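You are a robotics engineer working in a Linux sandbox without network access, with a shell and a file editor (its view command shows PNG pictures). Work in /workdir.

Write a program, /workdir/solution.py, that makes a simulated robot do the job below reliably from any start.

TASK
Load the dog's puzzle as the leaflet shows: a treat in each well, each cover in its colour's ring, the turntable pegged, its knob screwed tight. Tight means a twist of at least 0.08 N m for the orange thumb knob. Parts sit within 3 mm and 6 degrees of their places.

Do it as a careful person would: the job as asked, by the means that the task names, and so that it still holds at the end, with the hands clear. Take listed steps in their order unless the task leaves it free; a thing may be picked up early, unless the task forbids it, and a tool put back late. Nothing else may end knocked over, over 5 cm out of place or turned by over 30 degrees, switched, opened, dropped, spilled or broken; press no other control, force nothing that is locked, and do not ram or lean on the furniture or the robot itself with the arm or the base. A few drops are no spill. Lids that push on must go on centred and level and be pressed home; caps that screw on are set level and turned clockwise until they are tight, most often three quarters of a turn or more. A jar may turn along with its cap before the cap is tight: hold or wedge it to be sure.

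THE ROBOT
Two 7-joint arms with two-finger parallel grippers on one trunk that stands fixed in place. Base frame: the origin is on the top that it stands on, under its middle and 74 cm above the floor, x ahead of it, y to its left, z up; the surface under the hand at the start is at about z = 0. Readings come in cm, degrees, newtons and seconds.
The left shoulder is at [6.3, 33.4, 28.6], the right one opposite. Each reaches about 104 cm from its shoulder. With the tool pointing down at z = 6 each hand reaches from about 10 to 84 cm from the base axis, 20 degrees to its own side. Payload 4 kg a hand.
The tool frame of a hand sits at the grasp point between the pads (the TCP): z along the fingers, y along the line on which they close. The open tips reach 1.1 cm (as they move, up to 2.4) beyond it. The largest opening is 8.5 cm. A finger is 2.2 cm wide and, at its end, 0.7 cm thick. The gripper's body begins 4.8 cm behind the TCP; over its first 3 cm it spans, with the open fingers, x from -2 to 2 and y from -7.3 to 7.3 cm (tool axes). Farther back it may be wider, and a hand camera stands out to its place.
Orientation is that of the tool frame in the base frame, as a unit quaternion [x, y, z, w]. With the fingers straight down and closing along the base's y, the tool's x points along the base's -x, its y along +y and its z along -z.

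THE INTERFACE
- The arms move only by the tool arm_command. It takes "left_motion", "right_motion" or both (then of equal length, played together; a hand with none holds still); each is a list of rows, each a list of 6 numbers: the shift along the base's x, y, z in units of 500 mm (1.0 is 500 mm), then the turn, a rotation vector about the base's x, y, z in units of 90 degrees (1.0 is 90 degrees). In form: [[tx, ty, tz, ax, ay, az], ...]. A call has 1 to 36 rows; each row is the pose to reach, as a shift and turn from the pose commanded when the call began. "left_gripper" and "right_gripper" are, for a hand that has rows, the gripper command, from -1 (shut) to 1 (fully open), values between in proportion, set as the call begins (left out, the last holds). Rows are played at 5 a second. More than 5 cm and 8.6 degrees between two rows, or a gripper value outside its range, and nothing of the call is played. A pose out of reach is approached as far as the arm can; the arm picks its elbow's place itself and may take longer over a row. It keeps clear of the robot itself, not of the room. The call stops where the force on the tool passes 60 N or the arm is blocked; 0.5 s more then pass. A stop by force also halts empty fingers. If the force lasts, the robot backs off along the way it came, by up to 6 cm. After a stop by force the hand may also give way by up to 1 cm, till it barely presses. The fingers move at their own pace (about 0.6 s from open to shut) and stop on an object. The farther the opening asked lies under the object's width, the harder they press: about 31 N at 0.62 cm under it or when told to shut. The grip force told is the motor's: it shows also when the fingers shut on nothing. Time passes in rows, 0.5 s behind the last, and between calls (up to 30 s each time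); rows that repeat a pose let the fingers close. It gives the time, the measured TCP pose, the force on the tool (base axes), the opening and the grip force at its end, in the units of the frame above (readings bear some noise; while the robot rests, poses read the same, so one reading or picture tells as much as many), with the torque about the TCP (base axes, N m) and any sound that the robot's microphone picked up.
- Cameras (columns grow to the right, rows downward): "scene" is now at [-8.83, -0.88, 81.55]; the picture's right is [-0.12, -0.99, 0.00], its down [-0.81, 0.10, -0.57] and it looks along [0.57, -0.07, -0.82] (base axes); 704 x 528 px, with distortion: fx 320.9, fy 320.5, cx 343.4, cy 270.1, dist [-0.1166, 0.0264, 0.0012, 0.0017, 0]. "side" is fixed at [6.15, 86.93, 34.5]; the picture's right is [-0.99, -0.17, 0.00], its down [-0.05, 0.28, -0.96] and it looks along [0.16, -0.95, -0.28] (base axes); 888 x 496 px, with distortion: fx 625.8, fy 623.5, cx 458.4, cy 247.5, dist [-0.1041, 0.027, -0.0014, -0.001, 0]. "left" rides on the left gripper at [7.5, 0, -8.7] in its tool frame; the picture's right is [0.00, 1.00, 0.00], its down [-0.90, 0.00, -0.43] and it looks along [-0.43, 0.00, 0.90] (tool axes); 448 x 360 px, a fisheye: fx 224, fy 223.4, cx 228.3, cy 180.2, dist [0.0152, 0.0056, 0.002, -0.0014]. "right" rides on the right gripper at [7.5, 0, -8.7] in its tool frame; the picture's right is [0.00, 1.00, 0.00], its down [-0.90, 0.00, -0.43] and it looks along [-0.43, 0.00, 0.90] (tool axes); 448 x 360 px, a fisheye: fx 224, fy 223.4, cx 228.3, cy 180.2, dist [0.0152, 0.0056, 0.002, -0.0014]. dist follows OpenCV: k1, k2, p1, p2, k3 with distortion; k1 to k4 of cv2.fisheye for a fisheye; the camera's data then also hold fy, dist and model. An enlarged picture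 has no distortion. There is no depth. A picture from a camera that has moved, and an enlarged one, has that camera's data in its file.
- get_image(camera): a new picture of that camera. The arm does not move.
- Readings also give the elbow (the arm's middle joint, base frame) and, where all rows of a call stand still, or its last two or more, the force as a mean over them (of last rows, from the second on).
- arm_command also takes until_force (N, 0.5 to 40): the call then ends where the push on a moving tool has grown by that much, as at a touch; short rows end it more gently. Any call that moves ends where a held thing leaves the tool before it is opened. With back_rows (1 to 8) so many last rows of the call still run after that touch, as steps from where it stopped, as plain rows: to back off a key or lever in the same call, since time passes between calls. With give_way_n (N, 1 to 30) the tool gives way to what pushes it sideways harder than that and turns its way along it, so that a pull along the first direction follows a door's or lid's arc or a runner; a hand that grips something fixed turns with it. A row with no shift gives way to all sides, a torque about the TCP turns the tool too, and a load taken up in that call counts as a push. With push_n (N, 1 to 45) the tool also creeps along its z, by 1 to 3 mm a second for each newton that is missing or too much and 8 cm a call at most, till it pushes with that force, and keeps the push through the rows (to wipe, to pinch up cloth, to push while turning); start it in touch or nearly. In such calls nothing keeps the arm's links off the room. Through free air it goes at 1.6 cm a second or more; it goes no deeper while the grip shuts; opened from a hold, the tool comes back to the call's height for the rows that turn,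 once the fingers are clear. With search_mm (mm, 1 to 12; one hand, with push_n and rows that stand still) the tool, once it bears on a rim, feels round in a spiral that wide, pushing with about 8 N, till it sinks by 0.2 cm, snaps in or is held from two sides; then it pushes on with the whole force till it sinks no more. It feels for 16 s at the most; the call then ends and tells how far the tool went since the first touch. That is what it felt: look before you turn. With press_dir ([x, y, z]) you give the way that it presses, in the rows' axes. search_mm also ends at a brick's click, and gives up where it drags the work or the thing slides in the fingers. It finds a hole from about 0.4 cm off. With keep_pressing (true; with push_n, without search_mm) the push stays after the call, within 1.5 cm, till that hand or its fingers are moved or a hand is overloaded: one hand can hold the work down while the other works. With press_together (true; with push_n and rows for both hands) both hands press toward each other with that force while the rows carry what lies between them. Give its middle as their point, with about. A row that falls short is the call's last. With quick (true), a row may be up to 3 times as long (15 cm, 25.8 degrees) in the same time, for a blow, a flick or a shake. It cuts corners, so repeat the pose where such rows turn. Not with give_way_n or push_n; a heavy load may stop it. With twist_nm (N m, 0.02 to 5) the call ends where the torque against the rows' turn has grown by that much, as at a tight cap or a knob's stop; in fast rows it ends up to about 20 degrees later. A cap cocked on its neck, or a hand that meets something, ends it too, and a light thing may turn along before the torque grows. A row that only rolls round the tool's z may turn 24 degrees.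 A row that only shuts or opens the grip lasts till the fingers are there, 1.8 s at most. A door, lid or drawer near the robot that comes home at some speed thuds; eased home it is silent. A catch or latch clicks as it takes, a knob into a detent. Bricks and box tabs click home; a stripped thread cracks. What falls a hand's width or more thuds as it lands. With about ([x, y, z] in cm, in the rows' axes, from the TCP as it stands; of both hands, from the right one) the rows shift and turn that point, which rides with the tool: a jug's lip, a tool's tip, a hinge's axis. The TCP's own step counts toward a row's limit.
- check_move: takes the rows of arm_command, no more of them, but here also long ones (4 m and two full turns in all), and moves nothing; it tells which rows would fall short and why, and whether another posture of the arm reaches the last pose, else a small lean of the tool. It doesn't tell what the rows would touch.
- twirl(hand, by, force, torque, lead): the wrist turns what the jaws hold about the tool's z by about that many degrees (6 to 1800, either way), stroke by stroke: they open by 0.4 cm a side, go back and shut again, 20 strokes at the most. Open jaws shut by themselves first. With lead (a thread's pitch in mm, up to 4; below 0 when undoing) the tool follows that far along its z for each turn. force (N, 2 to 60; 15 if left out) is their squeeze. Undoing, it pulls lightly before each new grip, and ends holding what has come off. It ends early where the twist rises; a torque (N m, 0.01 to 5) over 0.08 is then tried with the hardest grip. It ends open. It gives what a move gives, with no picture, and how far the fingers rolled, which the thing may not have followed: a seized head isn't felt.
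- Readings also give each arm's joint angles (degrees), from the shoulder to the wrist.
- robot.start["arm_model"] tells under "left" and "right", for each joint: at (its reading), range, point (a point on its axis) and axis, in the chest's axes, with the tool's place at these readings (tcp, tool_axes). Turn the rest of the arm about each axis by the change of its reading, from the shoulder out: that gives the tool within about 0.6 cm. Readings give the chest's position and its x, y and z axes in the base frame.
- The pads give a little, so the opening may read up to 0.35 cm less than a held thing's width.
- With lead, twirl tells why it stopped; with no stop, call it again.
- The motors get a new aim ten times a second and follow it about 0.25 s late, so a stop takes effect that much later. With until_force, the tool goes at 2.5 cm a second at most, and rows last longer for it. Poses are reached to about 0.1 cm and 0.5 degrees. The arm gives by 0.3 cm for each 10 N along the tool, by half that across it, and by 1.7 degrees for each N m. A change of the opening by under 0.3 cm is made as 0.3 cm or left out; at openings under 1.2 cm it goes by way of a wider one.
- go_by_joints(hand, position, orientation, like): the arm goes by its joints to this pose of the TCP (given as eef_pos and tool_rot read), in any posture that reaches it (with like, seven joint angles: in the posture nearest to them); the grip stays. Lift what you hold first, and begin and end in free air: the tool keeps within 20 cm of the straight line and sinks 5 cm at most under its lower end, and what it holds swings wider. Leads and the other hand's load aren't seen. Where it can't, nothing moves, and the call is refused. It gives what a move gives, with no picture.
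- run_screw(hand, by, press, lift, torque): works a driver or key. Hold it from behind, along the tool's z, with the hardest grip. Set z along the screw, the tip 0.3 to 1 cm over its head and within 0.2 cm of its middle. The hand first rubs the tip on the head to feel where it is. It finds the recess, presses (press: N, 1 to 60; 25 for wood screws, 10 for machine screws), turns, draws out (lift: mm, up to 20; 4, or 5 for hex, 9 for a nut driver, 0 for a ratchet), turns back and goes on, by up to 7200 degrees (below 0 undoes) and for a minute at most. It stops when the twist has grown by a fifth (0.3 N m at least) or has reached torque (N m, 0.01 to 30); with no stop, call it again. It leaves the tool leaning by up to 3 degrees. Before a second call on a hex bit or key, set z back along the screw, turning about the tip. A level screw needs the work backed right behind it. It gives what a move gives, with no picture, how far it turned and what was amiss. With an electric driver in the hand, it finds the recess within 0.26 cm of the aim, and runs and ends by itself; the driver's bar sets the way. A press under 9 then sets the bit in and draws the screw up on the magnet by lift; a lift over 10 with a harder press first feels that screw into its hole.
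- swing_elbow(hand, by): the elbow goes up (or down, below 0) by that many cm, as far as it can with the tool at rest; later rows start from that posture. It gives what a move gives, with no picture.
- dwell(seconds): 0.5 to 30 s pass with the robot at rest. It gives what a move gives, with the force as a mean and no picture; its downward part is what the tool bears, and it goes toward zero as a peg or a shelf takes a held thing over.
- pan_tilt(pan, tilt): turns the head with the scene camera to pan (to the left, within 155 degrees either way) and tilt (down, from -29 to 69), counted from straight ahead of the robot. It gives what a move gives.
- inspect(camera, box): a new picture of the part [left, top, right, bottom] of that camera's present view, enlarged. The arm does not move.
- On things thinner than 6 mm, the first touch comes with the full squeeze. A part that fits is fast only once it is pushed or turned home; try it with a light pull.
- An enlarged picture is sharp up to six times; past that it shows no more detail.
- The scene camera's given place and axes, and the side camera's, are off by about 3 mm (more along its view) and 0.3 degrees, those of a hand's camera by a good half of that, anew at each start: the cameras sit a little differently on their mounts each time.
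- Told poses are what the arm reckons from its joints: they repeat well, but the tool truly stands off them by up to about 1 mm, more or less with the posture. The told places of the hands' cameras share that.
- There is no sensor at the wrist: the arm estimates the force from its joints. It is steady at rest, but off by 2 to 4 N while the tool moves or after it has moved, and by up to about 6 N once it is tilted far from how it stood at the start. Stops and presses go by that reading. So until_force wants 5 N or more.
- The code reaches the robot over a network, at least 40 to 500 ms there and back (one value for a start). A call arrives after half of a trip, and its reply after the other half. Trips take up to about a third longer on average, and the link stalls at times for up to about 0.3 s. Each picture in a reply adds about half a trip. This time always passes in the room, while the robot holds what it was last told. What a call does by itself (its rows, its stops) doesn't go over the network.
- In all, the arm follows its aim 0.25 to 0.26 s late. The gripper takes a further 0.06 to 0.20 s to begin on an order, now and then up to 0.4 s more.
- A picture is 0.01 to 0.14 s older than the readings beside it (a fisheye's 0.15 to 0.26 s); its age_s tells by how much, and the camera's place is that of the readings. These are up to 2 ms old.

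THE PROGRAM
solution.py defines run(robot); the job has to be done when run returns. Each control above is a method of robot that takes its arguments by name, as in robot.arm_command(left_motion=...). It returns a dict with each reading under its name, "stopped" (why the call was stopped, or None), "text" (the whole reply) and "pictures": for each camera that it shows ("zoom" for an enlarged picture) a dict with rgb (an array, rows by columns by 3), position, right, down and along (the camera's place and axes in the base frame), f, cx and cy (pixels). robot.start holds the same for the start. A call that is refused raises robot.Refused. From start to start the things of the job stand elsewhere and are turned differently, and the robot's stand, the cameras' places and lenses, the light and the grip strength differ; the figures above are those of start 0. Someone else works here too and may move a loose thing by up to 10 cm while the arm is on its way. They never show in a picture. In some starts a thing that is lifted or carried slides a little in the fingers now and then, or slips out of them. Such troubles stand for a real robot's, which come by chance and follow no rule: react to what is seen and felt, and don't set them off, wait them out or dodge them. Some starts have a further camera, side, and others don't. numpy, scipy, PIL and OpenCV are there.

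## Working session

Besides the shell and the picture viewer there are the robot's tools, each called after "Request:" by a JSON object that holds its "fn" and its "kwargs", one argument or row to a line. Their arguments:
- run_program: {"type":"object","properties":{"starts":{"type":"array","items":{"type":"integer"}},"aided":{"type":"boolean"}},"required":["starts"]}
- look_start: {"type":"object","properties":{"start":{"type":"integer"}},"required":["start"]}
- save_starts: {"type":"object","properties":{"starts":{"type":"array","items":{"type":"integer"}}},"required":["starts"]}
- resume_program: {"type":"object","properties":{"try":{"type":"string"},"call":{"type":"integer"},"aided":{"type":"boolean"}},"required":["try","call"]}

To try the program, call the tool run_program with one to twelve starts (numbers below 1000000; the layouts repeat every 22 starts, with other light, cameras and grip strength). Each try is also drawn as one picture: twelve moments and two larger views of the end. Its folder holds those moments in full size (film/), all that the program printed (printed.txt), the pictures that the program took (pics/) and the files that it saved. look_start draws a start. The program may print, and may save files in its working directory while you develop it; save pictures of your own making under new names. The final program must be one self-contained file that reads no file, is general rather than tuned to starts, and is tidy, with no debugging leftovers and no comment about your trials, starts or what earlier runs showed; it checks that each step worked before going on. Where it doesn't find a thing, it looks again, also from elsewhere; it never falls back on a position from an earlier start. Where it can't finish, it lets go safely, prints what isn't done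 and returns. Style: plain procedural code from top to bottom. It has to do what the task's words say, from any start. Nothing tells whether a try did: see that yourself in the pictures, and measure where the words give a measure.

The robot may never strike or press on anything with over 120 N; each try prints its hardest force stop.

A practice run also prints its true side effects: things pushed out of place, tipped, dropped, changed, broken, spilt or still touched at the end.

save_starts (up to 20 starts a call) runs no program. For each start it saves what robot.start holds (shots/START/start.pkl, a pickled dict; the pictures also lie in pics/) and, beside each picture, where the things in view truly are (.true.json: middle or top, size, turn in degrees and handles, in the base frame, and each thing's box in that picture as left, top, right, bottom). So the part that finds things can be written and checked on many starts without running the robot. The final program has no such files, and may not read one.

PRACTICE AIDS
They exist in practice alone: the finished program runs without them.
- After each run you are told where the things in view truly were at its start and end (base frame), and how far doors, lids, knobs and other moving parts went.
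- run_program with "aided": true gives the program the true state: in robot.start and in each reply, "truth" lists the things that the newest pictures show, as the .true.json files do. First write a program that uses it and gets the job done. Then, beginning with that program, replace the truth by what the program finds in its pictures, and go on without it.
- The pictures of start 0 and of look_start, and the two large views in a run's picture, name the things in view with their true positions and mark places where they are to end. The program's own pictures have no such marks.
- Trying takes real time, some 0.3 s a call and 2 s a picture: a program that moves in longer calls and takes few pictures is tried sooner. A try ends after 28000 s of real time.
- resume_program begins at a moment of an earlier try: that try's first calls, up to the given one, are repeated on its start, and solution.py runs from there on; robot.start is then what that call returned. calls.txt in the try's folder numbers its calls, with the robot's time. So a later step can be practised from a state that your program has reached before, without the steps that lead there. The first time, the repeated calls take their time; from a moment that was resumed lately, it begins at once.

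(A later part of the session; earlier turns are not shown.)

```bash
cd /workdir && cat src/6_job.py
```

```text
# ---------------------------------------------------------------- the job

ORDER = ["treat", "turntable", "peg", "knob", *COVERS]     # as on the leaflet
KNOB_TIGHT = 2.2    # the height of the knob's foot over the board when it is screwed down
KNOB_TWIST = 0.15   # N m: well over the 0.08 that counts as tight
THREAD_PITCH = 1.25     # mm


def holds(hand, name):
    return abs(opening_of(hand) - BITES[name][1]) < 0.45


def load_balls(name, held):
    """Balls that fill a held part, in the hand's axes."""
    return np.c_[carried(held, circle(max(THINGS[name][1] / 2 - 1, 0.1), 1, count=12)), np.ones(12)]


def approach(robot, hand, name, pose, grip, opening):
    """Bring a hand close over a part, looking at it from above and from close by.

    Gives the part's pose and the grip as they were seen, or None if the part is not as it was thought to be.
    """
    set_opening(robot, hand, opening)
    if not travel(robot, hand, raised(grip, CARRY_HEIGHT - pose[2, 3])):
        LOOSE[name] = []
        return None
    for _ in range(2):
        seen = sight(robot, hand, name)
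        if seen is None:
            LOOSE[name] = []
            return None
        spin = heading(np.linalg.inv(pose) @ seen)
        if name != "turntable":
            seen = seen @ pose_at((0, 0, 0), (wrapped(spin, 90) if name == "treat" else 0) - spin)
        if np.linalg.norm((seen - pose)[:3, 3]) > 1.5 or np.abs(seen - pose)[:3, :3].max() > 0.2:
            return None
        pose, grip = seen, seen @ np.linalg.inv(pose) @ grip
        clear = surface(name, pose)[:, 2].max() + 1.2 + finger_drop(grip)
        settle(robot, hand, raised(grip, clear - grip[2, 3]), (0, 0, -1.6))
    return pose, grip


def pick(robot, hand, name, pose, grip):
    """Grip a part that the hand is close over, and lift it. Gives its pose in the hand, or None."""
    if not glide(robot, hand, grip, 0.5, until_force=8):
        settle(robot, hand, grip, (0, 0, -1.6))
    if np.linalg.norm((hand_pose(hand) - grip)[:3, 3]) > 0.4:
        return None
    set_opening(robot, hand, 0)
    if not holds(hand, name):
        set_opening(robot, hand, max(opening_of(hand), BITES[name][1]) + 1.6)
        return None
    held = np.linalg.inv(hand_pose(hand)) @ pose
    held[1, 3] -= middle(name, held)[1]
    del LOOSE[name][0]
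    rise(robot, hand, grip[2, 3] + CARRY_HEIGHT - pose[2, 3])
    return held


def measure_held(robot, hand, wide, name, held):
    """A held part's pose in the hand, measured anew, since it may have slid or turned between the pads."""
    frame = hand_pose(hand)
    picture = wide if name == "turntable" else enlarged(robot, wide, middle(name, frame @ held),
                                                        0.55 * max(THINGS[name][1:]) + 1)
    pictures = [{**picture, "pose": np.linalg.inv(frame) @ picture["pose"]}]
    depth, spin = float(name != "treat"), 2.0 * (name == "turntable")
    pose, share, _ = fit(pictures, name, held, [0.3, 0.3, depth, 0, 0, spin], 0.8)
    if share < 0.6:
        turned, better, _ = fit(pictures, name, held, [0.5, 0.3, depth, 0, 10, spin], 1.5)
        if better > share + 0.15:
            return turned
    return pose if share > 0.3 else held


def aim(view, name, where):
    """Where a part is to go. The peg goes between the turntable's hole and the board's, if these differ."""
    goal = seat_pose(name, where)
    if name == "peg":
        turntable, share, _ = fit(view, "turntable", placed_pose("turntable"), LEVEL_SPREAD, 0.8)
        if share > 0.3:
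            goal[:2, 3] += 0.65 * (carried(turntable, (*PEG_HOLE, 0)) - goal[:3, 3])[:2]
    return goal


def lower(robot, hand, name, held, place):
    """Lower a held part into its place till it bears, feeling for the way in if it is caught at the mouth.

    Tells whether it is in.
    """
    depth = HEIGHTS[name][0] - HEIGHTS[name][1]
    above = raised(place, depth + 0.8)
    if glide(robot, hand, raised(place, hand_pose(hand)[2, 3] - place[2, 3])) or glide(robot, hand, above, 1.5):
        return False
    settle(robot, hand, above, held[:3, 3])
    for past in (0.0 if name == "treat" else 0.4, 0.0):     # the hand springs back from the first touch
        if holds(hand, name) and hand_pose(hand)[2, 3] > place[2, 3] + 0.2:
            glide(robot, hand, raised(place, -past), 0.15, until_force=6)
    if holds(hand, name) and hand_pose(hand)[2, 3] > place[2, 3] + max(depth / 2, 0.4) and name != "treat":
        noted(robot.arm_command(**{hand + "_motion": [[0.0] * 6] * 3}, push_n=8, search_mm=4, press_dir=[0, 0, -1]))
    return holds(hand, name) and hand_pose(hand)[2, 3] < place[2, 3] + 0.4


def put(robot, hand, name, held, where):
    """Carry a held part to its place on the board. Gives whether it got there, and its pose in the hand."""
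    tried = []
    for _ in range(4):
        goal = seat_pose(name, where)
        places, cost = (array[0] for array in placings(hand, name, held[None], goal))
        cost += detour(hand, places) + 3 * sum(places[:, :3, 0] @ place[:3, 0] > 0.7 for place in tried)
        if not holds(hand, name) or not np.isfinite(cost.min()):
            break
        place = places[cost.argmin()]
        tried.append(place)
        lookout = raised(viewing_poses(name, place[None])[0], CARRY_HEIGHT - (place @ held)[2, 3])
        if not travel(robot, hand, lookout, load_balls(name, held)):
            continue
        wide = look(robot, hand)
        if not holds(hand, name):
            break
        expected, held = held, measure_held(robot, hand, wide, name, held)
        view = [wide, enlarged(robot, wide, carried(FIXTURES["board"], (*where, 0)), 7)]
        if (not measure_board(view) or np.linalg.norm((seat_pose(name, where) - goal)[:3, 3]) > 1.5
                or lean(np.linalg.inv(expected) @ held) > 3):
            continue
        place = aim(view, name, where) @ np.linalg.inv(goal) @ place @ expected @ np.linalg.inv(held)
        if lower(robot, hand, name, held, place):
            return True, held
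        if holds(hand, name):
            rise(robot, hand, lookout[2, 3])
    return False, held


def set_down(robot, hand, name, held, spots):
    """Lower a held part till it bears: at the spot that is easiest to reach, or where it is if none is in reach."""
    plans = [placings(hand, name, held[None], spot) for spot in spots]
    options = [option for places, costs in plans for option in zip(places[0], costs[0])]
    place, cost = min(options, key=lambda option: option[1], default=(None, np.inf))
    if np.isfinite(cost):
        travel(robot, hand, raised(place, CARRY_HEIGHT), load_balls(name, held))
    for _ in range(2):
        foot = surface(name, hand_pose(hand) @ held)[:, 2].min()
        if holds(hand, name) and foot > 0.2:
            glide(robot, hand, raised(hand_pose(hand), -foot - 0.3), 0.3, until_force=7)


def let_go(robot, hand, width):
    """Open the fingers to a width at least, and draw the hand straight up."""
    if opening_of(hand) < width - 0.3:
        set_opening(robot, hand, width)
    rise(robot, hand, CARRY_HEIGHT + 4)


def slide(robot, hand, touch, goal):
    """Press the shut fingertips on a part at one pose of the hand, and draw it along to another."""
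    set_opening(robot, hand, 0)
    if not glide(robot, hand, raised(touch, 1.0), 1.5):
        settle(robot, hand, raised(touch, 1.0), (0, 0, -finger_length(0)))
        if glide(robot, hand, raised(touch, -0.5), 0.15, until_force=6):
            goal = raised(goal, hand_pose(hand)[2, 3] - goal[2, 3])
            glide(robot, hand, goal, 0.1, push_n=6, press_dir=[0, 0, -1])
    let_go(robot, hand, 0)


def drag_out(robot, name, pose):
    """Draw a part out of a tight corner, so that it can be gripped."""
    hand, touch, shift = plan_drag(name, pose)
    TRIED.append((hand, pose if hand is None else touch))
    seen = None if hand is None else approach(robot, hand, name, pose, touch, 0)
    if seen is not None:
        slide(robot, hand, seen[1], nudged(seen[1], np.r_[shift, 0, 0, 0]))
    if seen is not None or hand is None:
        LOOSE[name] = []


def sunk_treat(robot, where):
    """The pose of the treat in a well, as a hand's camera shows it from straight above, or None."""
    eye = carried(FIXTURES["board"], (*where, 19))
    hand, lookout = easiest(np.array([pose_at(eye, yaw, tilt) @ pose_at(-CAMERA)
                                      for yaw in range(0, 360, 15) for tilt in (0, 15, -15, 30)]), 3.3, 0)
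    if hand is None or not travel(robot, hand, lookout):
        return None
    wide = look(robot, hand)
    view = [wide, enlarged(robot, wide, carried(FIXTURES["board"], (*where, 0)), 5)]
    measure_board(view)
    goal = seat_pose("treat", where)
    found = patches(view, "brown", grid(goal[:2, 3], 2.6, 0.04, goal[2, 3] + 1.45), 0.7)
    _, area, group = max(found, key=lambda patch: patch[1], default=(None, 0, None))
    if area < 1.2 or well_round(wide["pose"][:3, 3], group) != where:
        return None
    centre, _, yaw = cv2.minAreaRect(group[:, :2].astype(np.float32))
    return pose_at((*centre, goal[2, 3]), heading(goal) + wrapped(yaw - heading(goal), 90))


def bed_treat(robot, where):
    """Check that a well holds a treat, and slide that to the middle if it lies off. Gives its pose on the board."""
    for tries_left in (2, 1, 0):
        pose = sunk_treat(robot, where)
        if pose is None:
            return None
        goal = seat_pose("treat", where)
        off = np.linalg.inv(goal) @ pose
        if not tries_left or (np.hypot(*off[:2, 3]) < 0.22 and abs(heading(off)) < 5):
            break
        tip = (pose[:3, 3] + goal[:3, 3]) / 2 + (0, 0, THINGS["treat"][2] + finger_length(0))
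        hand, over = easiest(np.array([pose_at(tip + (0, 0, 1), yaw) for yaw in range(0, 360, 15)]), 0, 7)
        if hand is None or not travel(robot, hand, raised(over, 7)):
            break
        slide(robot, hand, raised(over, -1), goal @ np.linalg.inv(pose) @ over)
    return np.linalg.inv(FIXTURES["board"]) @ pose


def seated_pose(robot, hand, name, where):
    """A part's pose on the board if a hand's camera shows it in its place, else None; the knob at any height."""
    wide = look(robot, hand)
    measure_board([wide])
    goal = raised(seat_pose(name, where), -0.4 * (name == "knob"))
    spread = [0.3, 0.3, name == "knob", 0, 0, 5 * (name == "turntable")]
    pose, share, _ = fit([close_up(robot, wide, name, goal)], name, goal, spread, 0.2 if name in COVERS else 0.8)
    off = np.linalg.inv(goal) @ pose
    good = share > 0.5 and np.hypot(*off[:2, 3]) < 0.3 and abs(heading(off)) < 1.8
    return np.linalg.inv(FIXTURES["board"]) @ pose if good else None


def start_thread(robot, hand, axis):
    """Press the held knob onto its stud and turn it clockwise about a point on its axis, so that its thread takes."""
    rows = [[0.0] * 6] * 3 + [[0, 0, 0, 0, 0, -turn / 90] for turn in range(8, 241, 8)]
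    about = (axis - hand_pose(hand)[:3, 3]) * (1, 1, 0)
    noted(robot.arm_command(**{hand + "_motion": rows}, about=about.tolist(), push_n=6, press_dir=[0, 0, -1]))


def twirl_tight(robot, hand):
    """Turn the knob till it meets the twist wanted and then turns no farther. Tells whether it did."""
    for _ in range(10):
        set_opening(robot, hand, BITES["knob"][1] + 0.8)
        glide(robot, hand, raised(hand_pose(hand), BOARD_TOP + KNOB_TIGHT + 3.35 - hand_pose(hand)[2, 3]), 0.5)
        stopped = noted(robot.twirl(hand=hand, by=1800, force=15, torque=KNOB_TWIST, lead=THREAD_PITCH))
        if stopped and ("twist" not in stopped or READINGS["fingers rolled"] < 20):
            return "twist" in stopped
    return False


def screw(robot, hand, held):
    """Screw the knob that the hand holds on its stud tight. Gives its pose on the board, or None if it came off."""
    knob = hand_pose(hand) @ held
    for _ in range(3):
        start_thread(robot, hand, knob[:3, 3])
        tight = twirl_tight(robot, hand)
        let_go(robot, hand, BITES["knob"][1] + 0.8)
        found = seated_pose(robot, hand, "knob", (0, 0))
        if found is None and not tight:
            return None
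        if found is not None and tight and found[2, 3] < KNOB_TIGHT + 0.4:
            return found
        knob = FIXTURES["board"] @ (pose_at((0, 0, KNOB_TIGHT)) if found is None else found)
        grips = np.array([knob @ pose_at((0, 0, BITES["knob"][0] + 1.6), yaw) for yaw in range(0, 360, 10)])
        grip = grips[np.abs(joints_for(hand, grips)[:, 6] * SIDES[hand] + 100).argmin()]
        if not travel(robot, hand, raised(grip, 5)) or glide(robot, hand, grip, 0.5, until_force=8):
            break
        set_opening(robot, hand, 0)
        if not holds(hand, "knob"):
            return None
    raise RuntimeError("the knob could not be screwed tight")


def deliver(robot, hand, name, held, spot):
    """Take a held part to its place, or else to the table, and let go. Gives its pose on the board if it sits there."""
    where = SEATS[name][0]
    arrived, held = put(robot, hand, name, held, where) if spot is None else (False, held)
    if not arrived and holds(hand, name):
        set_down(robot, hand, name, held, free_spots(name, np.eye(4)) if spot is None else [spot])
    if arrived and name == "knob":
        return screw(robot, hand, held)
    let_go(robot, hand, max(opening_of(hand), BITES[name][1]) + 0.8)
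    if not arrived:
        return None
    return bed_treat(robot, where) if name == "treat" else seated_pose(robot, hand, name, where)


def note_placed(name, pose):
    """Note a part's pose on the board. With None it went astray, and all of its name have to be looked for again."""
    if pose is None:
        LOOSE[name] = []
    else:
        SEATS[name].remove(nearest_seat(name, FIXTURES["board"] @ pose))
        PLACED.append((name, pose))


def nearest_seat(name, pose):
    return min(SEATS[name], key=lambda where: np.linalg.norm((seat_pose(name, where) - pose)[:2, 3]))


def move_part(robot, name, pose):
    """Take a part to its place, or a step toward it: to a spot from where it can get there, or out of a corner."""
    hand, grip, spot = plan_step(name, pose, seat_pose(name, SEATS[name][0]))
    if hand is None:
        drag_out(robot, name, pose)
        return
    TRIED.append((hand, grip))
    seen = approach(robot, hand, name, pose, grip, BITES[name][1] + 1.6)
    held = None if seen is None else pick(robot, hand, name, *seen)
    if held is None:
        let_go(robot, hand, 0)
    else:
        note_placed(name, deliver(robot, hand, name, held, spot))


def install(robot, name):
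    """Bring a part to its place on the board and check that it sits there, trying again as needed."""
    wanted = len(SEATS[name])
    TRIED.clear()
    for _ in range(20):
        if not LOOSE[name]:
            search(robot, name)
        pose = LOOSE[name][0]
        if is_sunk(name, pose):
            TRIED.append((None, LOOSE[name].pop(0)))
            note_placed(name, bed_treat(robot, nearest_seat(name, pose)))
        else:
            move_part(robot, name, pose)
        if len(SEATS[name]) < wanted:
            return
    raise RuntimeError(f"the {name} could not be brought to its place")


def run(robot):
    for store in (READINGS, GAINS, MOUNTS, FIXTURES, LOOSE, SEATS, PLACED, TRIED):
        store.clear()
    READINGS.update(robot.start)
    try:
        park_at_first(robot)
        survey(robot)
        for hand in ("left", "right"):
            calibrate(robot, hand)
        for name in ORDER:
            while SEATS[name]:
                install(robot, name)
        print("Done: the puzzle is loaded.")
    except (RuntimeError, robot.Refused) as trouble:
        print(f"Stopped: {trouble}. Not done: {', '.join(name for name in ORDER if SEATS.get(name, True))}.")
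    for hand in SIDES:
        let_go(robot, hand, min(opening_of(hand) + 0.8, 8.5))
        if "board" in FIXTURES:
            park(robot, hand)
```

```bash
cd /workdir && cat dev/lib.py dev/ed.py dev/hook.py dev/drops.py dev/build.sh dev/story.py; ls runs/016*/calls.pkl; pgrep -af harvest
```

```text
import glob,pickle,sys,numpy as np,cv2
src=''.join(open(f).read() for f in sorted(glob.glob('/workdir/src/[0-9]_*.py')))
exec(compile(src,'main','exec'))
np.set_printoptions(precision=2,suppress=True,linewidth=200)
def overlay(pic,name,pose,scale=1.0,im=None,col=(255,0,255)):
    if im is None: im=cv2.resize(pic['rgb'],None,fx=scale,fy=scale,interpolation=cv2.INTER_CUBIC).copy()
    pts,_,_=outline_points([(carried(pose,b),s) for b,s in SHAPES[name]],pic['pose'][:3,3])
    for u in project(pic,pts):
        if u[0]>-1000: cv2.circle(im,tuple(int(v) for v in ((u+.5)*scale-.5)*8),8,col,-1,cv2.LINE_AA,3)
    return im
def sheet(ims,cols,path='/tmp/v.png',w=None):
    if w: ims=[cv2.resize(i,(w,int(w*i.shape[0]/i.shape[1])),interpolation=cv2.INTER_AREA) for i in ims]
    H=max(i.shape[0] for i in ims); W=max(i.shape[1] for i in ims); rows=-(-len(ims)//cols)
    out=np.zeros((rows*H,cols*W,3),np.uint8)
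    for k,i in enumerate(ims): out[k//cols*H:k//cols*H+i.shape[0],k%cols*W:k%cols*W+i.shape[1]]=i
    cv2.imwrite(path,out[:,:,::-1])
def board_truth(t):
    a=np.radians(t['yaw']); return pose_at([t['centre'][0]-6.9*np.cos(a),t['centre'][1]-6.9*np.sin(a),3.2],t['yaw'])
TN={'red cover':'red puzzle cover','yellow cover':'yellow puzzle cover','green cover':'green puzzle cover','turntable':'puzzle turntable','peg':'locking peg','knob':'orange thumb knob','treat':'dog treat','board':'puzzle board','stand':'peg stand'}
def calls(kind,*pats):
    for d in sorted(sum((glob.glob('/workdir/runs/'+p) for p in pats),[])):
        try: C=pickle.load(open(d+'/calls.pkl','rb'))
        except FileNotFoundError: continue
        for c in C:
            if c['call']==kind: yield c
def pic(entry):
    raw,gain,mount=entry; f=raw['file'] if raw['file'].startswith('/') else '/workdir/'+raw['file']
    if mount.shape==(6,): mount=told_pose(raw)@nudged(np.eye(4),mount)@np.linalg.inv(told_pose(raw))
    return prepared({**raw,'rgb':cv2.imread(f)[:,:,::-1].copy()},gain,mount)
def restore(c):
    import copy
    st=copy.deepcopy(c['state'])
    FIXTURES.clear(); FIXTURES.update(st['FIXTURES']); LOOSE.clear(); LOOSE.update(st['LOOSE']); PLACED[:]=st['PLACED']
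def truth_of(c,name,point):
    T=[t for t in c['truth'] or [] if t['name']==TN[name]]
    return min(T,key=lambda t:np.linalg.norm(point-t['centre'])) if T else None
def sub(f,a,b):
    f='/workdir/src/'+[x for x in __import__('os').listdir('/workdir/src') if x.startswith(str(f))][0]
    s=open(f).read(); assert s.count(a)==1,(f,a,s.count(a)); open(f,'w').write(s.replace(a,b))
def between(f,start,end,new):
    f='/workdir/src/'+[x for x in __import__('os').listdir('/workdir/src') if x.startswith(str(f))][0]
    s=open(f).read(); i=s.index(start); j=s.index(end,i) if end else len(s); open(f,'w').write(s[:i]+new+s[j:])


# ================= DEV HOOK =================
import pickle as _pk, time as _tm, traceback as _tb
_LOG=[None]; _REC=[]; _N=[0]; _TRUTH=[None]
def _fmt(v):
    if isinstance(v,np.ndarray) and v.shape==(4,4): return '<%.2f %.2f %.2f y%.1f l%.1f>'%(*v[:3,3],heading(v),lean(v))
    if isinstance(v,np.ndarray): return str(np.round(v,2).tolist()) if v.size<9 else 'arr'
    if isinstance(v,(float,np.floating)): return '%.2f'%v
    if isinstance(v,(list,tuple)): return '['+' '.join(_fmt(x) for x in v[:8])+']'
    if isinstance(v,dict): return 'pic'
    if isinstance(v,_Proxy): return ''
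    return str(v)
def _log(*a):
    _LOG[0].write('%3d %6.1f '%(_N[0],READINGS.get('time',0))+' '.join(_fmt(x) for x in a)+'\n'); _LOG[0].flush()
class _Proxy:
    def __init__(s,r): s._r=r; s.start=r.start; s.Refused=r.Refused
    def __getattr__(s,n):
        def f(**k):
            try: r=getattr(s._r,n)(**k)
            except s.Refused as e:
                _REC.append((n,k,str(e))); _log('!! REFUSED',n,str(e)[:300]); raise
            _N[0]+=1
            q=dict(r); q['pictures']={c:{a:b for a,b in p.items() if a!='rgb'} for c,p in r.get('pictures',{}).items()}; _REC.append((n,k,q))
            if r.get('truth'): _TRUTH[0]=r['truth']
            h=k.get('hand') or ('left' if 'left_motion' in k else 'right')
            if n in('arm_command','go_by_joints','twirl'):
                odd=[x for x in r if 'reach' in x]
                extra={a:b for a,b in k.items() if a in('until_force','search_mm','push_n',h+'_gripper')}
                _log('      .',n[:3],h[0],str(extra) if extra else '',r[h+'_eef_pos'],'w',r[h+'_gripper_width'],'F',r[h+'_wrist_force'],str([round(a) for a in r[h+'_joint angles']]),('STOP '+r['stopped'][:110]) if r['stopped'] else '',str(odd) if odd else '',
                     str([l for l in r['text'].split('\n') if not l.startswith(('left_','right_','time','chest','head','left joints','right joints'))]) if n=='twirl' or 'search_mm' in k or 'sound' in r['text'] else '')
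            return r
        return f
_TN={'red cover':'red puzzle cover','yellow cover':'yellow puzzle cover','green cover':'green puzzle cover','turntable':'puzzle turntable','peg':'locking peg','knob':'orange thumb knob','treat':'dog treat','board':'puzzle board'}
def _true(name,pose):
    T=[t for t in _TRUTH[0] or [] if t['name']==_TN.get(name)]
    if not T or pose is None: return ''
    m=carried(pose,(6.9,0,0)) if name=='board' else middle(name,pose); t=min(T,key=lambda t:np.linalg.norm(m-t['centre']))
    return 'ERR %s yaw %.1f tilt %s'%(_fmt(m-t['centre']),wrapped(heading(pose)-t['yaw'],90 if name=='treat' else 360),t['tilt'])
def _wrap(n,pre=False,post=None):
    f=globals()[n]
    def g(*a,**k):
        if pre: _log('>>',n,*a)
        r=f(*a,**k)
        if post: post(a,r)
        return r
    globals()[n]=g
_wrap('install',True); _wrap('search',True); _wrap('plan_step',False,lambda a,r:_log('plan',a[0],a[1],'->',r))
_wrap('survey',False,lambda a,r:[_log('survey',n,v,*([_true(n,p) for p in v] if n in LOOSE else [])) for n,v in list(FIXTURES.items())+list(LOOSE.items()) if n!='bare'])
_wrap('calibrate',False,lambda a,r:_log('mount',a[1],MOUNTS[a[1]][:3,3]))
_wrap('approach',False,lambda a,r:_log('approached',r)); _wrap('set_down',True)
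_wrap('go',False,lambda a,r:r or _log('!! GO FAILED',a[1],a[2]))
_wrap('pick',True,lambda a,r:_log('picked',r)); _wrap('put',False,lambda a,r:_log('put',r)); _wrap('lower',True,lambda a,r:_log('lowered',r,'dz',hand_pose(a[1])[2,3]-a[4][2,3],'dxy',(hand_pose(a[1])@a[3]-a[4]@a[3])[:2,3]))
_wrap('sight',False,lambda a,r:_log('sight',a[2],r,_true(a[2],r)))
_wrap('fit',False,lambda a,r:_log('   fit',a[1],len(a[0]),r[0],'share',r[1]))
_wrap('measure_held',False,lambda a,r:_log('held',a[3],a[4],'->',r,_true(a[3],hand_pose(a[1])@r)))
_wrap('measure_board',False,lambda a,r:_log('board',r,FIXTURES['board'],_true('board',FIXTURES['board'])))
_wrap('drag_out',True); _wrap('slide',True)
_wrap('sunk_treat',False,lambda a,r:_log('sunk',a[1],None if r is None else np.linalg.inv(seat_pose('treat',a[1]))@r,_true('treat',r)))
_wrap('note_placed',False,lambda a,r:_log('PLACED' if a[1] is not None else '!! ASTRAY',a[0],a[1]))
_wrap('twirl_tight',False,lambda a,r:_log('tight',r))
_wrap('seated_pose',False,lambda a,r:_log('SEATED' if r is not None else '!! NOT SEATED',a[2],r,_true(a[2],seat_pose(a[2],a[3]))))
_run=run
def run(robot,log=None):
    _LOG[0]=log or open('log.txt','w'); t=_tm.time()
    try: _run(_Proxy(robot))
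    except Exception:
        _log(_tb.format_exc()); print(_tb.format_exc()[-600:])
    finally:
        if not log:
            s=dict(robot.start); s['pictures']={}; _pk.dump((s,_REC),open('rec.pkl','wb'))
        print('sim',READINGS.get('time'),'real',round(_tm.time()-t),'calls',_N[0])


# ================= DEV: deliberate drops =================
_go0=go; _DROPPED={}; _RNG=[None]; _CUR=[None]
_inst=install
def install(robot,name):
    _CUR[0]=name; return _inst(robot,name)
def go(robot,hand,goal,load=np.zeros((0,4))):
    name=_CUR[0]
    if _RNG[0] is None: _RNG[0]=np.random.default_rng(int(abs(FIXTURES['board'][0,3])*1e4)+SEED)
    if len(load) and _DROPPED.get(name,0)<DROPS.get(name,0) and holds(hand,name):
        _DROPPED[name]=_DROPPED.get(name,0)+1
        a,b=joints_for(hand,np.array([hand_pose(hand),goal])); f=_RNG[0].uniform(0,1)
        mid=poses_for(hand,(a+(b-a)*f)[None])[0]
        _go0(robot,hand,mid,load); _log('!! DROP',name,'at',hand_pose(hand),'f',f)
        if TILT.get(name):
            best=None
            for sg in (1,-1):
                for ax in (0,1):
                    r=np.zeros(6); r[2]=4; r[3:]=mid[:3,ax]*sg*TILT[name]; p=nudged(mid,r); c=effort(hand,p[None],4,0)[0]
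                    if best is None or c<best[0]: best=(c,p)
            if np.isfinite(best[0]): _go0(robot,hand,best[1],load)
            _log('!! DROP tilted',hand_pose(hand))
        d=(goal-mid)[:3,3]*(1,1,0); d=d/max(np.linalg.norm(d),1e-6)*min(np.linalg.norm(d),8)
        rows=[[*(d*k/4/50),0,0,0] for k in range(1,5)]
        noted(robot.arm_command(**{hand+'_motion':rows,hand+'_gripper':float((opening_of(hand)+.6)/4.25-1)}))
        set_opening(robot,hand,0)
        return False
    return _go0(robot,hand,goal,load)
SEED=2
DROPS={'treat':1,'turntable':1,'peg':1,'knob':2,'green cover':1,'yellow cover':1,'red cover':1}
TILT={'knob':60,'green cover':55}
#!/bin/bash
cd /workdir; cat src/[0-9]_*.py > solution.py; [ "$1" = clean ] || cat dev/hook.py >> solution.py; [ -n "$2" ] && cat $2 >> solution.py; python3 dev/lint.py; python3 -c "import ast;ast.parse(open('/workdir/solution.py').read())"; wc -l solution.py
import sys,re
d=sys.argv[1]; a=int(sys.argv[2]) if len(sys.argv)>2 else 0; b=int(sys.argv[3]) if len(sys.argv)>3 else 9999; mx=int(sys.argv[4]) if len(sys.argv)>4 else 45
n=0
for l in open('runs/'+d+'/log.txt'):
    try: k=int(l.split()[0])
    except: print(l.rstrip()); continue
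    if a<=k<=b and (any(x in l for x in('DROP','plan ','sight ','picked','put [','SEATED','>> search','GO FAIL','set_down','lowered False','REFUSED','tight','sunk','drag_out','slide','ASTRAY')) or 'STOP' in l and 'as much' not in l):
        n+=1
        if n<=mx: print(re.sub(r'\s+',' ',l)[:175])
runs/016_start25/calls.pkl
runs/016_start26/calls.pkl
runs/016_start27/calls.pkl
runs/016_start28/calls.pkl
runs/016_start29/calls.pkl
runs/016_start32/calls.pkl
```

```bash
cd /workdir && sed -n 490,512p runs/016_start27/calls.txt | cut -c1-260; grep -n "" runs/016_start27/log.txt | sed -n 1,5p; wc -l runs/016_start27/log.txt
```

```text
490 584.7 s arm_command
491 586.8 s arm_command
492 587.8 s arm_command
493 588.6 s arm_command
494 589.3 s arm_command
495 590.1 s arm_command
496 590.8 s arm_command
497 592.2 s arm_command
498 594.1 s arm_command
499 595.2 s go_by_joints
500 598.1 s go_by_joints
501 599.2 s go_by_joints
502 600.5 s arm_command
503 601.9 s arm_command
504 603.3 s arm_command
505 605.0 s arm_command
506 608.5 s go_by_joints
507 609.8 s arm_command
508 611.2 s arm_command
509 612.2 s pan_tilt
510 613.3 s dwell
511 613.4 s get_image
512 613.4 s inspect
1:  1    0.0       . arm l  [40.80 21.26 38.01] w 8.53 F [0.80 -0.50 0.80] [-35, 22, -78, 84, 21, 91, 139]   
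2:  2    2.0       . arm r  [50.50 -20.07 37.98] w 8.53 F [-0.70 1.40 0.60] [-14, 29, -54, 66, 23, 95, 145]   
3:  3    4.2       . go_ l  [31.97 32.03 62.02] w 8.53 F [1.40 -2.00 1.50] [5, -19, 0, 68, 2, 100, -3]   
4:  4   12.0       . go_ r  [32.04 -31.97 62.00] w 8.53 F [1.20 0.70 0.30] [5, -18, 0, 68, 2, 101, -4]   
5:  5   20.2       . arm l {'left_gripper': 1.0} [31.99 32.02 62.00] w 8.53 F [1.50 -2.00 1.40] [5, -19, 0, 68, 2, 100, -3]   
1899 runs/016_start27/log.txt
```

```bash
cd /workdir && awk '$1>=470 && $1<=512' runs/016_start27/log.txt | cut -c1-230 | grep -v "   fit" | head -70; grep "survey leaflet" runs/016_start27/log.txt | cut -c1-100
```

```text
471  557.6 sight knob <65.72 -45.35 1.60 y134.1 l90.0> ERR [0.09, -0.1, 0.0] yaw 89.1 tilt 90
471  557.6 approached None
472  557.6       . arm r  [66.46 -45.04 13.46] w 4.81 F [1.10 0.80 -0.60] [-12, 50, -2, 61, 2, 69, 100]   
472  559.3 plan knob <65.72 -45.35 1.60 y134.1 l90.0> -> [left <63.51 -43.07 3.16 y-45.9 l50.0> <44.00 12.50 0.00 y-0.0 l0.0>]
473  559.3       . arm l {'left_gripper': 0.12941176470588256} [31.98 31.99 61.99] w 4.83 F [1.60 -0.90 1.40] [5, -18, 0, 68, 3, 100, -4]   
474  561.8       . go_ r  [32.00 -31.98 62.04] w 4.81 F [1.60 0.20 -0.60] [4, -18, 0, 68, 2, 101, -3]   
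475  567.9       . go_ l  [31.98 31.99 61.99] w 4.83 F [1.50 -0.90 1.50] [5, -18, 0, 68, 3, 100, -4]   
476  568.6       . go_ l  [63.31 -40.56 26.16] w 4.83 F [1.00 0.40 1.20] [55, 66, 0, 23, 15, 42, -19]   
477  573.1       . go_ l  [63.51 -42.98 10.70] w 4.83 F [0.00 0.20 2.80] [55, 78, 0, 25, 15, 29, -19]   
480  576.3 sight knob <65.55 -45.24 1.60 y134.5 l90.0> ERR [-0.08, 0.01, 0.0] yaw 89.5 tilt 90
481  576.3       . arm l  [63.32 -43.00 7.15] w 4.83 F [1.40 0.00 2.80] [56, 80, 2, 25, 15, 26, -22]   
482  578.7       . arm l  [63.30 -43.00 6.77] w 4.83 F [-0.10 -0.70 1.70] [56, 81, 2, 25, 15, 26, -21]   
485  580.5 sight knob <65.59 -45.21 1.60 y134.7 l90.0> ERR [-0.05, 0.03, 0.0] yaw 89.7 tilt 90
486  580.5       . arm l  [63.39 -42.98 6.68] w 4.83 F [0.70 -0.30 2.70] [56, 81, 2, 25, 15, 25, -22]   
487  581.5       . arm l  [63.41 -42.92 6.84] w 4.83 F [1.50 -0.10 3.30] [56, 81, 2, 26, 15, 25, -22]   
488  582.2       . arm l  [63.33 -42.92 6.80] w 4.83 F [0.90 -0.90 1.60] [56, 81, 1, 25, 15, 26, -20]   
489  583.2       . arm l  [63.29 -43.06 6.80] w 4.83 F [1.20 -1.20 1.80] [56, 81, 3, 24, 15, 26, -22]   
490  583.9       . arm l  [63.45 -42.93 6.82] w 4.83 F [0.90 -0.90 2.20] [56, 80, 3, 26, 15, 25, -22]   
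490  584.7 approached [<65.59 -45.21 1.60 y134.7 l90.0> <63.35 -42.96 3.16 y-45.3 l50.0>]
490  584.7 >> pick  left knob <65.59 -45.21 1.60 y134.7 l90.0> <63.35 -42.96 3.16 y-45.3 l50.0>
491  584.7       . arm l {'until_force': 8} [63.29 -42.92 3.16] w 4.83 F [0.90 -0.10 3.70] [56, 84, 3, 24, 15, 23, -23]   
492  586.8       . arm l  [63.31 -42.97 3.05] w 4.83 F [0.20 -1.10 3.70] [56, 84, 3, 25, 15, 22, -22]   
493  587.8       . arm l  [63.33 -42.98 3.20] w 4.83 F [0.00 -1.20 2.40] [56, 84, 3, 24, 15, 24, -23]   
494  588.6       . arm l  [63.40 -42.93 3.18] w 4.83 F [1.30 -1.50 1.70] [56, 84, 3, 23, 15, 24, -23]   
495  589.3       . arm l  [63.34 -43.00 3.18] w 4.83 F [-0.20 -1.30 3.70] [56, 84, 3, 23, 15, 24, -23]   
496  590.1       . arm l  [63.36 -42.89 3.19] w 4.83 F [0.70 -0.30 3.60] [56, 84, 3, 25, 15, 22, -23]   
497  590.8       . arm l {'left_gripper': -1.0} [63.36 -42.89 3.11] w 3.16 F [0.70 -0.60 3.10] [56, 84, 3, 25, 15, 22, -23]   
498  592.2       . arm l  [63.34 -42.95 11.13] w 3.16 F [0.30 0.40 2.10] [56, 77, 1, 26, 14, 28, -20]   
498  594.1 picked <0.89 0.01 -3.44 y-179.7 l39.7>
498  594.1 >> set_down  left knob <0.89 0.01 -3.44 y-179.7 l39.7> [<44.00 12.50 0.00 y-0.0 l0.0>]
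499  594.1       . go_ l  [63.58 -41.86 19.02] w 3.16 F [0.40 -1.80 1.80] [56, 71, 1, 26, 14, 35, -20]   
500  595.2       . go_ l  [60.13 0.92 11.18] w 3.16 F [0.50 -0.90 1.40] [22, 48, -1, 74, -20, 51, -33]   
501  598.1       . go_ l  [61.35 1.23 4.82] w 3.16 F [0.30 -0.20 0.60] [22, 54, -1, 74, -20, 46, -32]   
501  599.2 !! DROP knob at <61.35 1.23 4.82 y24.0 l17.2> f 0.59
501  599.2 !! DROP tilted <61.35 1.23 4.82 y24.0 l17.2>
502  599.2       . arm l {'left_gripper': -0.11529411764705877} [54.96 6.01 4.89] w 3.73 F [0.40 -1.80 2.10] [18, 46, -4, 93, -22, 35, -27]   
503  600.5       . arm l {'left_gripper': -1.0} [54.97 6.03 4.88] w 0.00 F [0.40 -0.60 2.20] [18, 46, -4, 93, -22, 35, -27]   
504  601.9       . arm l {'left_gripper': -0.05882352941176472} [54.97 6.02 4.88] w 4.00 F [0.40 -0.80 2.20] [18, 46, -4, 93, -22, 35, -27]   
505  603.3       . arm l  [54.99 6.06 13.50] w 4.00 F [0.40 -0.50 1.50] [20, 38, -1, 89, -20, 47, -32]   
505  605.0 !! ASTRAY knob None
505  605.0 >> search  knob
506  605.0       . go_ l  [32.05 32.05 62.08] w 4.00 F [2.20 -2.00 1.40] [6, -18, 0, 68, 3, 100, -4]   
507  608.5       . arm l {'left_gripper': 1.0} [32.00 31.99 62.00] w 8.53 F [1.40 -1.30 2.10] [6, -18, 0, 68, 3, 100, -4]   
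508  609.8       . arm r {'right_gripper': 1.0} [31.96 -31.98 62.00] w 8.53 F [1.80 -0.40 1.10] [4, -19, 0, 68, 2, 100, -3]   
 26   27.0 survey leaflet <53.25 5.67 0.00 y-2.2 l0.0>
 91  121.7 survey leaflet <53.25 5.67 0.00 y-2.3 l0.0>
306  361.7 survey leaflet <53.25 5.67 0.00 y-2.3 l0.0>
393  462.7 survey leaflet <53.25 5.67 0.00 y-2.2 l0.0>
465  546.5 survey leaflet <53.25 5.67 0.00 y-2.2 l0.0>
521  615.8 survey leaflet <23.36 -11.09 0.00 y-1.6 l0.0>
565  671.6 survey leaflet <23.25 -11.12 0.00 y-1.6 l0.0>
598  719.7 survey leaflet <23.21 -11.08 0.00 y-1.5 l0.0>
636  770.8 survey leaflet <23.21 -11.13 0.00 y-1.4 l0.0>
674  823.5 survey leaflet <23.24 -11.10 0.00 y-1.3 l0.0>
710  878.8 survey leaflet <23.26 -11.08 0.00 y-1.4 l0.0>
732  902.4 survey leaflet <23.26 -11.10 0.00 y-1.4 l0.0>
766  958.7 survey leaflet <23.23 -11.15 0.00 y-1.4 l0.0>
793  994.1 survey leaflet <23.28 -11.10 0.00 y-1.4 l0.0>
833 1048.3 survey leaflet <58.83 24.19 0.00 y-0.6 l0.0>
919 1331.0 survey leaflet <58.82 24.26 0.00 y-0.7 l0.0>
1000 1424.8 survey leaflet <58.83 24.25 0.00 y-0.7 l0.0>
1032 1474.8 survey leaflet <58.83 24.23 0.00 y-0.6 l0.0>
1108 1579.6 survey leaflet <58.83 24.23 0.00 y-0.6 l0.0>
```

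```bash
cd /workdir && cat dev/harvest.py; grep -h "fit leaflet" runs/01[1-6]*/log.txt | awk '{print $NF}' | sort -n | uniq -c | head -40; grep "fit leaflet" runs/016_start27/log.txt | cut -c1-100
```

```text
# replays runs with their own solution.py and dumps the perception calls
import sys,glob,pickle,io,os,numpy as np,cv2
def harvest(d):
    g={}; src=open(d+'/solution.py').read(); exec(compile(src,'sol','exec'),g)
    class Diverged(BaseException): pass
    class Fake:
        class Refused(Exception): pass
        def __init__(s):
            s.start,s.rec=pickle.load(open(d+'/rec.pkl','rb')); s.i=0
            s.files=[f for f in sorted(glob.glob(d+'/pics/*.png'),key=lambda f:int(os.path.basename(f).split('_')[0])) if not os.path.basename(f).startswith('000_')]; s.k=0
        def __getattr__(s,n):
            def f(**k):
                if s.i>=len(s.rec) or s.rec[s.i][0]!=n: raise Diverged(s.i,n)
                r=s.rec[s.i][2]; s.i+=1
                if isinstance(r,str): raise s.Refused(r)
                r=dict(r); r['pictures']={c:dict(p) for c,p in r['pictures'].items()}
                for c,p in r['pictures'].items():
                    p['rgb']=cv2.imread(s.files[s.k])[:,:,::-1].copy(); p['file']=s.files[s.k]; s.k+=1
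                return r
            return f
    out=[]; pics=[]; import copy
    op=g['prepared']
    def prep(raw,gain=(1.,1.,1.),mount=np.eye(4)):
        if np.any(np.array(gain)!=1): pics.append(({k:v for k,v in raw.items() if k!='rgb'},np.array(gain),np.array(mount)))
        return op(raw,gain,mount)
    g['prepared']=prep
    def wrap(n):
        f=g[n]
        def h(*a):
            k=len(pics); st=copy.deepcopy({x:({k:v for k,v in g[x].items() if k!='bare'} if x=='FIXTURES' else g[x]) for x in('FIXTURES','LOOSE','PLACED','SEATS')})
            r=f(*a); hand=a[1] if len(a)>1 and isinstance(a[1],str) and a[1] in('left','right') else None
            out.append(dict(call=n,run=d,n=g['_N'][0],args=[x for x in a[1:] if not isinstance(x,dict)],result=r,pics=pics[k-(n=='measure_held'):],state=st,after=copy.deepcopy(g['FIXTURES'].get('board')),truth=g['_TRUTH'][0],hand=g['hand_pose'](hand) if hand else None))
            return r
        g[n]=h
    for n in(x for x in('survey','sight','measure_held','seated_pose','sunk_treat') if x in g): wrap(n)
    try: g['run'](Fake(),io.StringIO())
    except Diverged as e: print('diverged',d,e)
    pickle.dump(out,open(d+'/calls.pkl','wb'))
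for d in sum((glob.glob(a) for a in sys.argv[1:]),[]): harvest(d)
      2 0.13
      6 0.14
      1 0.16
      1 0.23
      1 0.32
      1 0.33
      1 0.34
      1 0.38
      1 0.39
      1 0.40
      1 0.46
      1 0.47
      1 0.48
      1 0.61
      3 0.62
      1 0.63
      1 0.87
      1 0.88
      1 0.91
      7 0.95
      7 0.96
      2 0.97
     39 0.98
    140 0.99
    155 1.00
 15   27.0    fit leaflet 1 <53.25 5.67 0.00 y-2.2 l0.0> share 0.99
 80  121.7    fit leaflet 1 <53.25 5.67 0.00 y-2.3 l0.0> share 0.99
300  361.7    fit leaflet 1 <53.25 5.67 0.00 y-2.3 l0.0> share 0.99
388  462.7    fit leaflet 1 <53.25 5.67 0.00 y-2.2 l0.0> share 0.99
461  546.5    fit leaflet 1 <53.25 5.67 0.00 y-2.2 l0.0> share 0.99
517  615.8    fit leaflet 1 <23.36 -11.09 0.00 y-1.6 l0.0> share 0.16
561  671.6    fit leaflet 1 <23.25 -11.12 0.00 y-1.6 l0.0> share 0.14
594  719.7    fit leaflet 1 <23.21 -11.08 0.00 y-1.5 l0.0> share 0.13
632  770.8    fit leaflet 1 <23.21 -11.13 0.00 y-1.4 l0.0> share 0.14
669  823.5    fit leaflet 1 <23.24 -11.10 0.00 y-1.3 l0.0> share 0.14
705  878.8    fit leaflet 1 <23.26 -11.08 0.00 y-1.4 l0.0> share 0.14
727  902.4    fit leaflet 1 <23.26 -11.10 0.00 y-1.4 l0.0> share 0.14
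761  958.7    fit leaflet 1 <23.23 -11.15 0.00 y-1.4 l0.0> share 0.13
789  994.1    fit leaflet 1 <23.28 -11.10 0.00 y-1.4 l0.0> share 0.14
826 1048.3    fit leaflet 1 <58.83 24.19 0.00 y-0.6 l0.0> share 0.62
916 1331.0    fit leaflet 1 <58.82 24.26 0.00 y-0.7 l0.0> share 0.61
998 1424.8    fit leaflet 1 <58.83 24.25 0.00 y-0.7 l0.0> share 0.62
1030 1474.8    fit leaflet 1 <58.83 24.23 0.00 y-0.6 l0.0> share 0.63
1107 1579.6    fit leaflet 1 <58.83 24.23 0.00 y-0.6 l0.0> share 0.62
```

```bash
cd /workdir && python3 dev/story.py 016_start25 380 9999 30; echo; python3 dev/story.py 016_start29 380 9999 30; tail -3 runs/016_start25/printed.txt
```

```text
386 483.8 picked <-0.06 0.01 -5.42 y-135.0 l0.2> 
387 484.7 !! DROP peg at <34.04 21.64 14.84 y135.0 l0.2> f 0.01 
389 487.7 put [False <-0.06 0.01 -5.42 y-135.0 l0.2>] 
390 489.1 !! ASTRAY peg None 
390 489.1 >> search peg 
408 502.6 plan peg <21.46 20.47 1.10 y8.6 l90.0> -> [right <26.79 21.28 2.76 y-171.4 l42.0> None] 
413 517.1 sight peg <21.49 20.27 1.10 y8.7 l90.0> ERR [0.06, 0.06, 0.0] yaw 91.7 tilt 91 
421 524.0 sight peg <21.48 20.27 1.10 y8.8 l90.0> ERR [0.05, 0.07, 0.0] yaw 91.8 tilt 91 
429 533.8 picked <2.89 0.00 -4.84 y179.9 l48.1> 
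441 555.7 . arm r {'push_n': 8, 'search_mm': 4} [24.33 5.79 7.02] w 2.16 F [-0.40 -0.50 5.20] [40, 56, -1, 84, -34, 78, -30] STOP stopped in row 3 (right hand): it sank and be
441 558.5 put [True <2.81 0.01 -5.12 y179.9 l48.1>] 
446 562.5 SEATED peg <-0.00 -4.58 -1.70 y-0.0 l0.0> ERR [-0.02, 0.0, 0.0] yaw 100.5 tilt 0 
446 562.5 plan knob <44.49 8.15 0.00 y-0.0 l0.0> -> [right <44.49 8.15 3.10 y45.0 l0.0> None] 
451 568.5 sight knob <44.46 7.96 0.00 y-0.0 l0.0> ERR [0.06, -0.04, 0.0] yaw -50.0 tilt 0 
455 572.3 sight knob <44.43 7.96 0.00 y-0.0 l0.0> ERR [0.03, -0.04, 0.0] yaw -50.0 tilt 0 
459 578.8 picked <-0.01 0.00 -3.03 y-45.3 l0.4> 
460 580.2 !! DROP knob at <42.15 8.04 12.63 y59.9 l0.6> f 0.13 
461 584.5 !! DROP tilted <42.10 8.11 16.64 y59.4 l60.1> 
463 587.4 put [False <-0.01 0.00 -3.03 y-45.3 l0.4>] 
464 588.9 !! ASTRAY knob None 
464 588.9 >> search knob 
481 601.9 plan knob <50.81 -6.42 1.60 y42.0 l90.0> -> [None None None] 
481 601.9 >> drag_out knob <50.81 -6.42 1.60 y42.0 l90.0> 
486 612.4 sight knob <50.70 -6.54 1.60 y43.0 l90.0> ERR [-0.05, 0.08, 0.0] yaw -90.0 tilt 90 
494 619.5 sight knob <50.71 -6.53 1.60 y43.6 l90.0> ERR [-0.04, 0.1, 0.0] yaw -89.4 tilt 90 
494 619.5 >> slide left <51.20 -5.67 5.58 y-58.4 l0.0> <50.55 -3.26 5.58 y-58.4 l0.0> 
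500 633.5 >> search knob 
516 645.4 plan knob <51.47 -4.83 1.60 y-141.9 l90.0> -> [None None None] 
516 645.4 >> drag_out knob <51.47 -4.83 1.60 y-141.9 l90.0> 
521 655.5 sight knob <51.44 -5.00 1.60 y-141.7 l90.0> ERR [0.03, -0.16, 0.0] yaw 90.3 tilt 90 

391 450.9 put [True <0.03 -0.02 -3.10 y164.9 l0.3>] 
396 454.7 SEATED turntable <0.09 0.12 0.00 y0.1 l0.0> ERR [0.07, 0.12, 0.02] yaw -0.9 tilt 0 
396 454.7 plan peg <63.21 37.95 0.00 y-0.0 l0.0> -> [left <63.21 37.95 5.40 y15.0 l0.0> None] 
402 464.7 sight peg <63.03 38.18 0.00 y-0.0 l0.0> ERR [-0.07, -0.02, 0.0] yaw -37.0 tilt 0 
406 468.1 sight peg <63.03 38.19 0.00 y-0.0 l0.0> ERR [-0.07, -0.01, 0.0] yaw -37.0 tilt 0 
409 473.7 picked <-0.01 -0.01 -5.42 y-14.9 l0.2> 
412 479.0 !! DROP peg at <32.69 13.37 15.17 y-29.0 l0.4> f 0.92 
414 481.7 put [False <-0.01 -0.01 -5.42 y-14.9 l0.2>] 
415 483.1 !! ASTRAY peg None 
415 483.1 >> search peg 
432 494.6 plan peg <32.27 13.12 3.87 y-0.0 l0.0> -> [left <32.27 13.12 9.27 y-30.0 l0.0> None] 
437 504.0 sight peg <32.12 13.35 3.87 y-0.0 l0.0> ERR [-0.08, 0.05, -0.03] yaw -2.0 tilt 0 
442 507.3 sight peg <32.10 13.36 3.87 y-0.0 l0.0> ERR [-0.1, 0.06, -0.03] yaw -2.0 tilt 0 
445 512.3 picked <0.00 -0.00 -5.39 y29.9 l0.2> 
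458 526.6 put [True <0.00 -0.04 -5.37 y29.9 l0.2>] 
463 530.4 SEATED peg <0.06 -4.50 -1.70 y-0.0 l0.0> ERR [-0.04, 0.11, 0.0] yaw -151.6 tilt 0 
463 530.4 plan knob <29.71 43.69 0.00 y-0.0 l0.0> -> [left <29.71 43.69 3.10 y75.0 l0.0> None] 
469 537.9 sight knob <29.70 43.85 0.00 y-0.0 l0.0> ERR [-0.0, -0.05, 0.0] yaw -107.0 tilt 0 
477 544.5 sight knob <29.68 43.81 0.00 y-0.0 l0.0> ERR [-0.02, -0.09, 0.0] yaw -107.0 tilt 0 
485 553.5 picked <-0.00 0.00 -3.16 y-74.7 l0.2> 
486 555.2 !! DROP knob at <34.76 34.52 12.69 y69.4 l0.3> f 0.32 
487 559.4 !! DROP tilted <34.83 34.56 16.68 y69.0 l60.0> 
489 562.3 put [False <-0.00 0.00 -3.16 y-74.7 l0.2>] 
490 563.7 !! ASTRAY knob None 
490 563.7 >> search knob 
506 575.9 plan knob <11.61 29.12 1.60 y125.3 l90.0> -> [None None None] 
506 575.9 >> drag_out knob <11.61 29.12 1.60 y125.3 l90.0> 
506 575.9 >> search knob 
521 586.1 plan knob <11.60 29.12 1.60 y124.8 l90.0> -> [None None None] 
521 586.1 >> drag_out knob <11.60 29.12 1.60 y124.8 l90.0> 
Stopped: the knob was not found. Not done: knob, green cover, yellow cover, red cover.
sim 921.7 real 1019 calls 707
```

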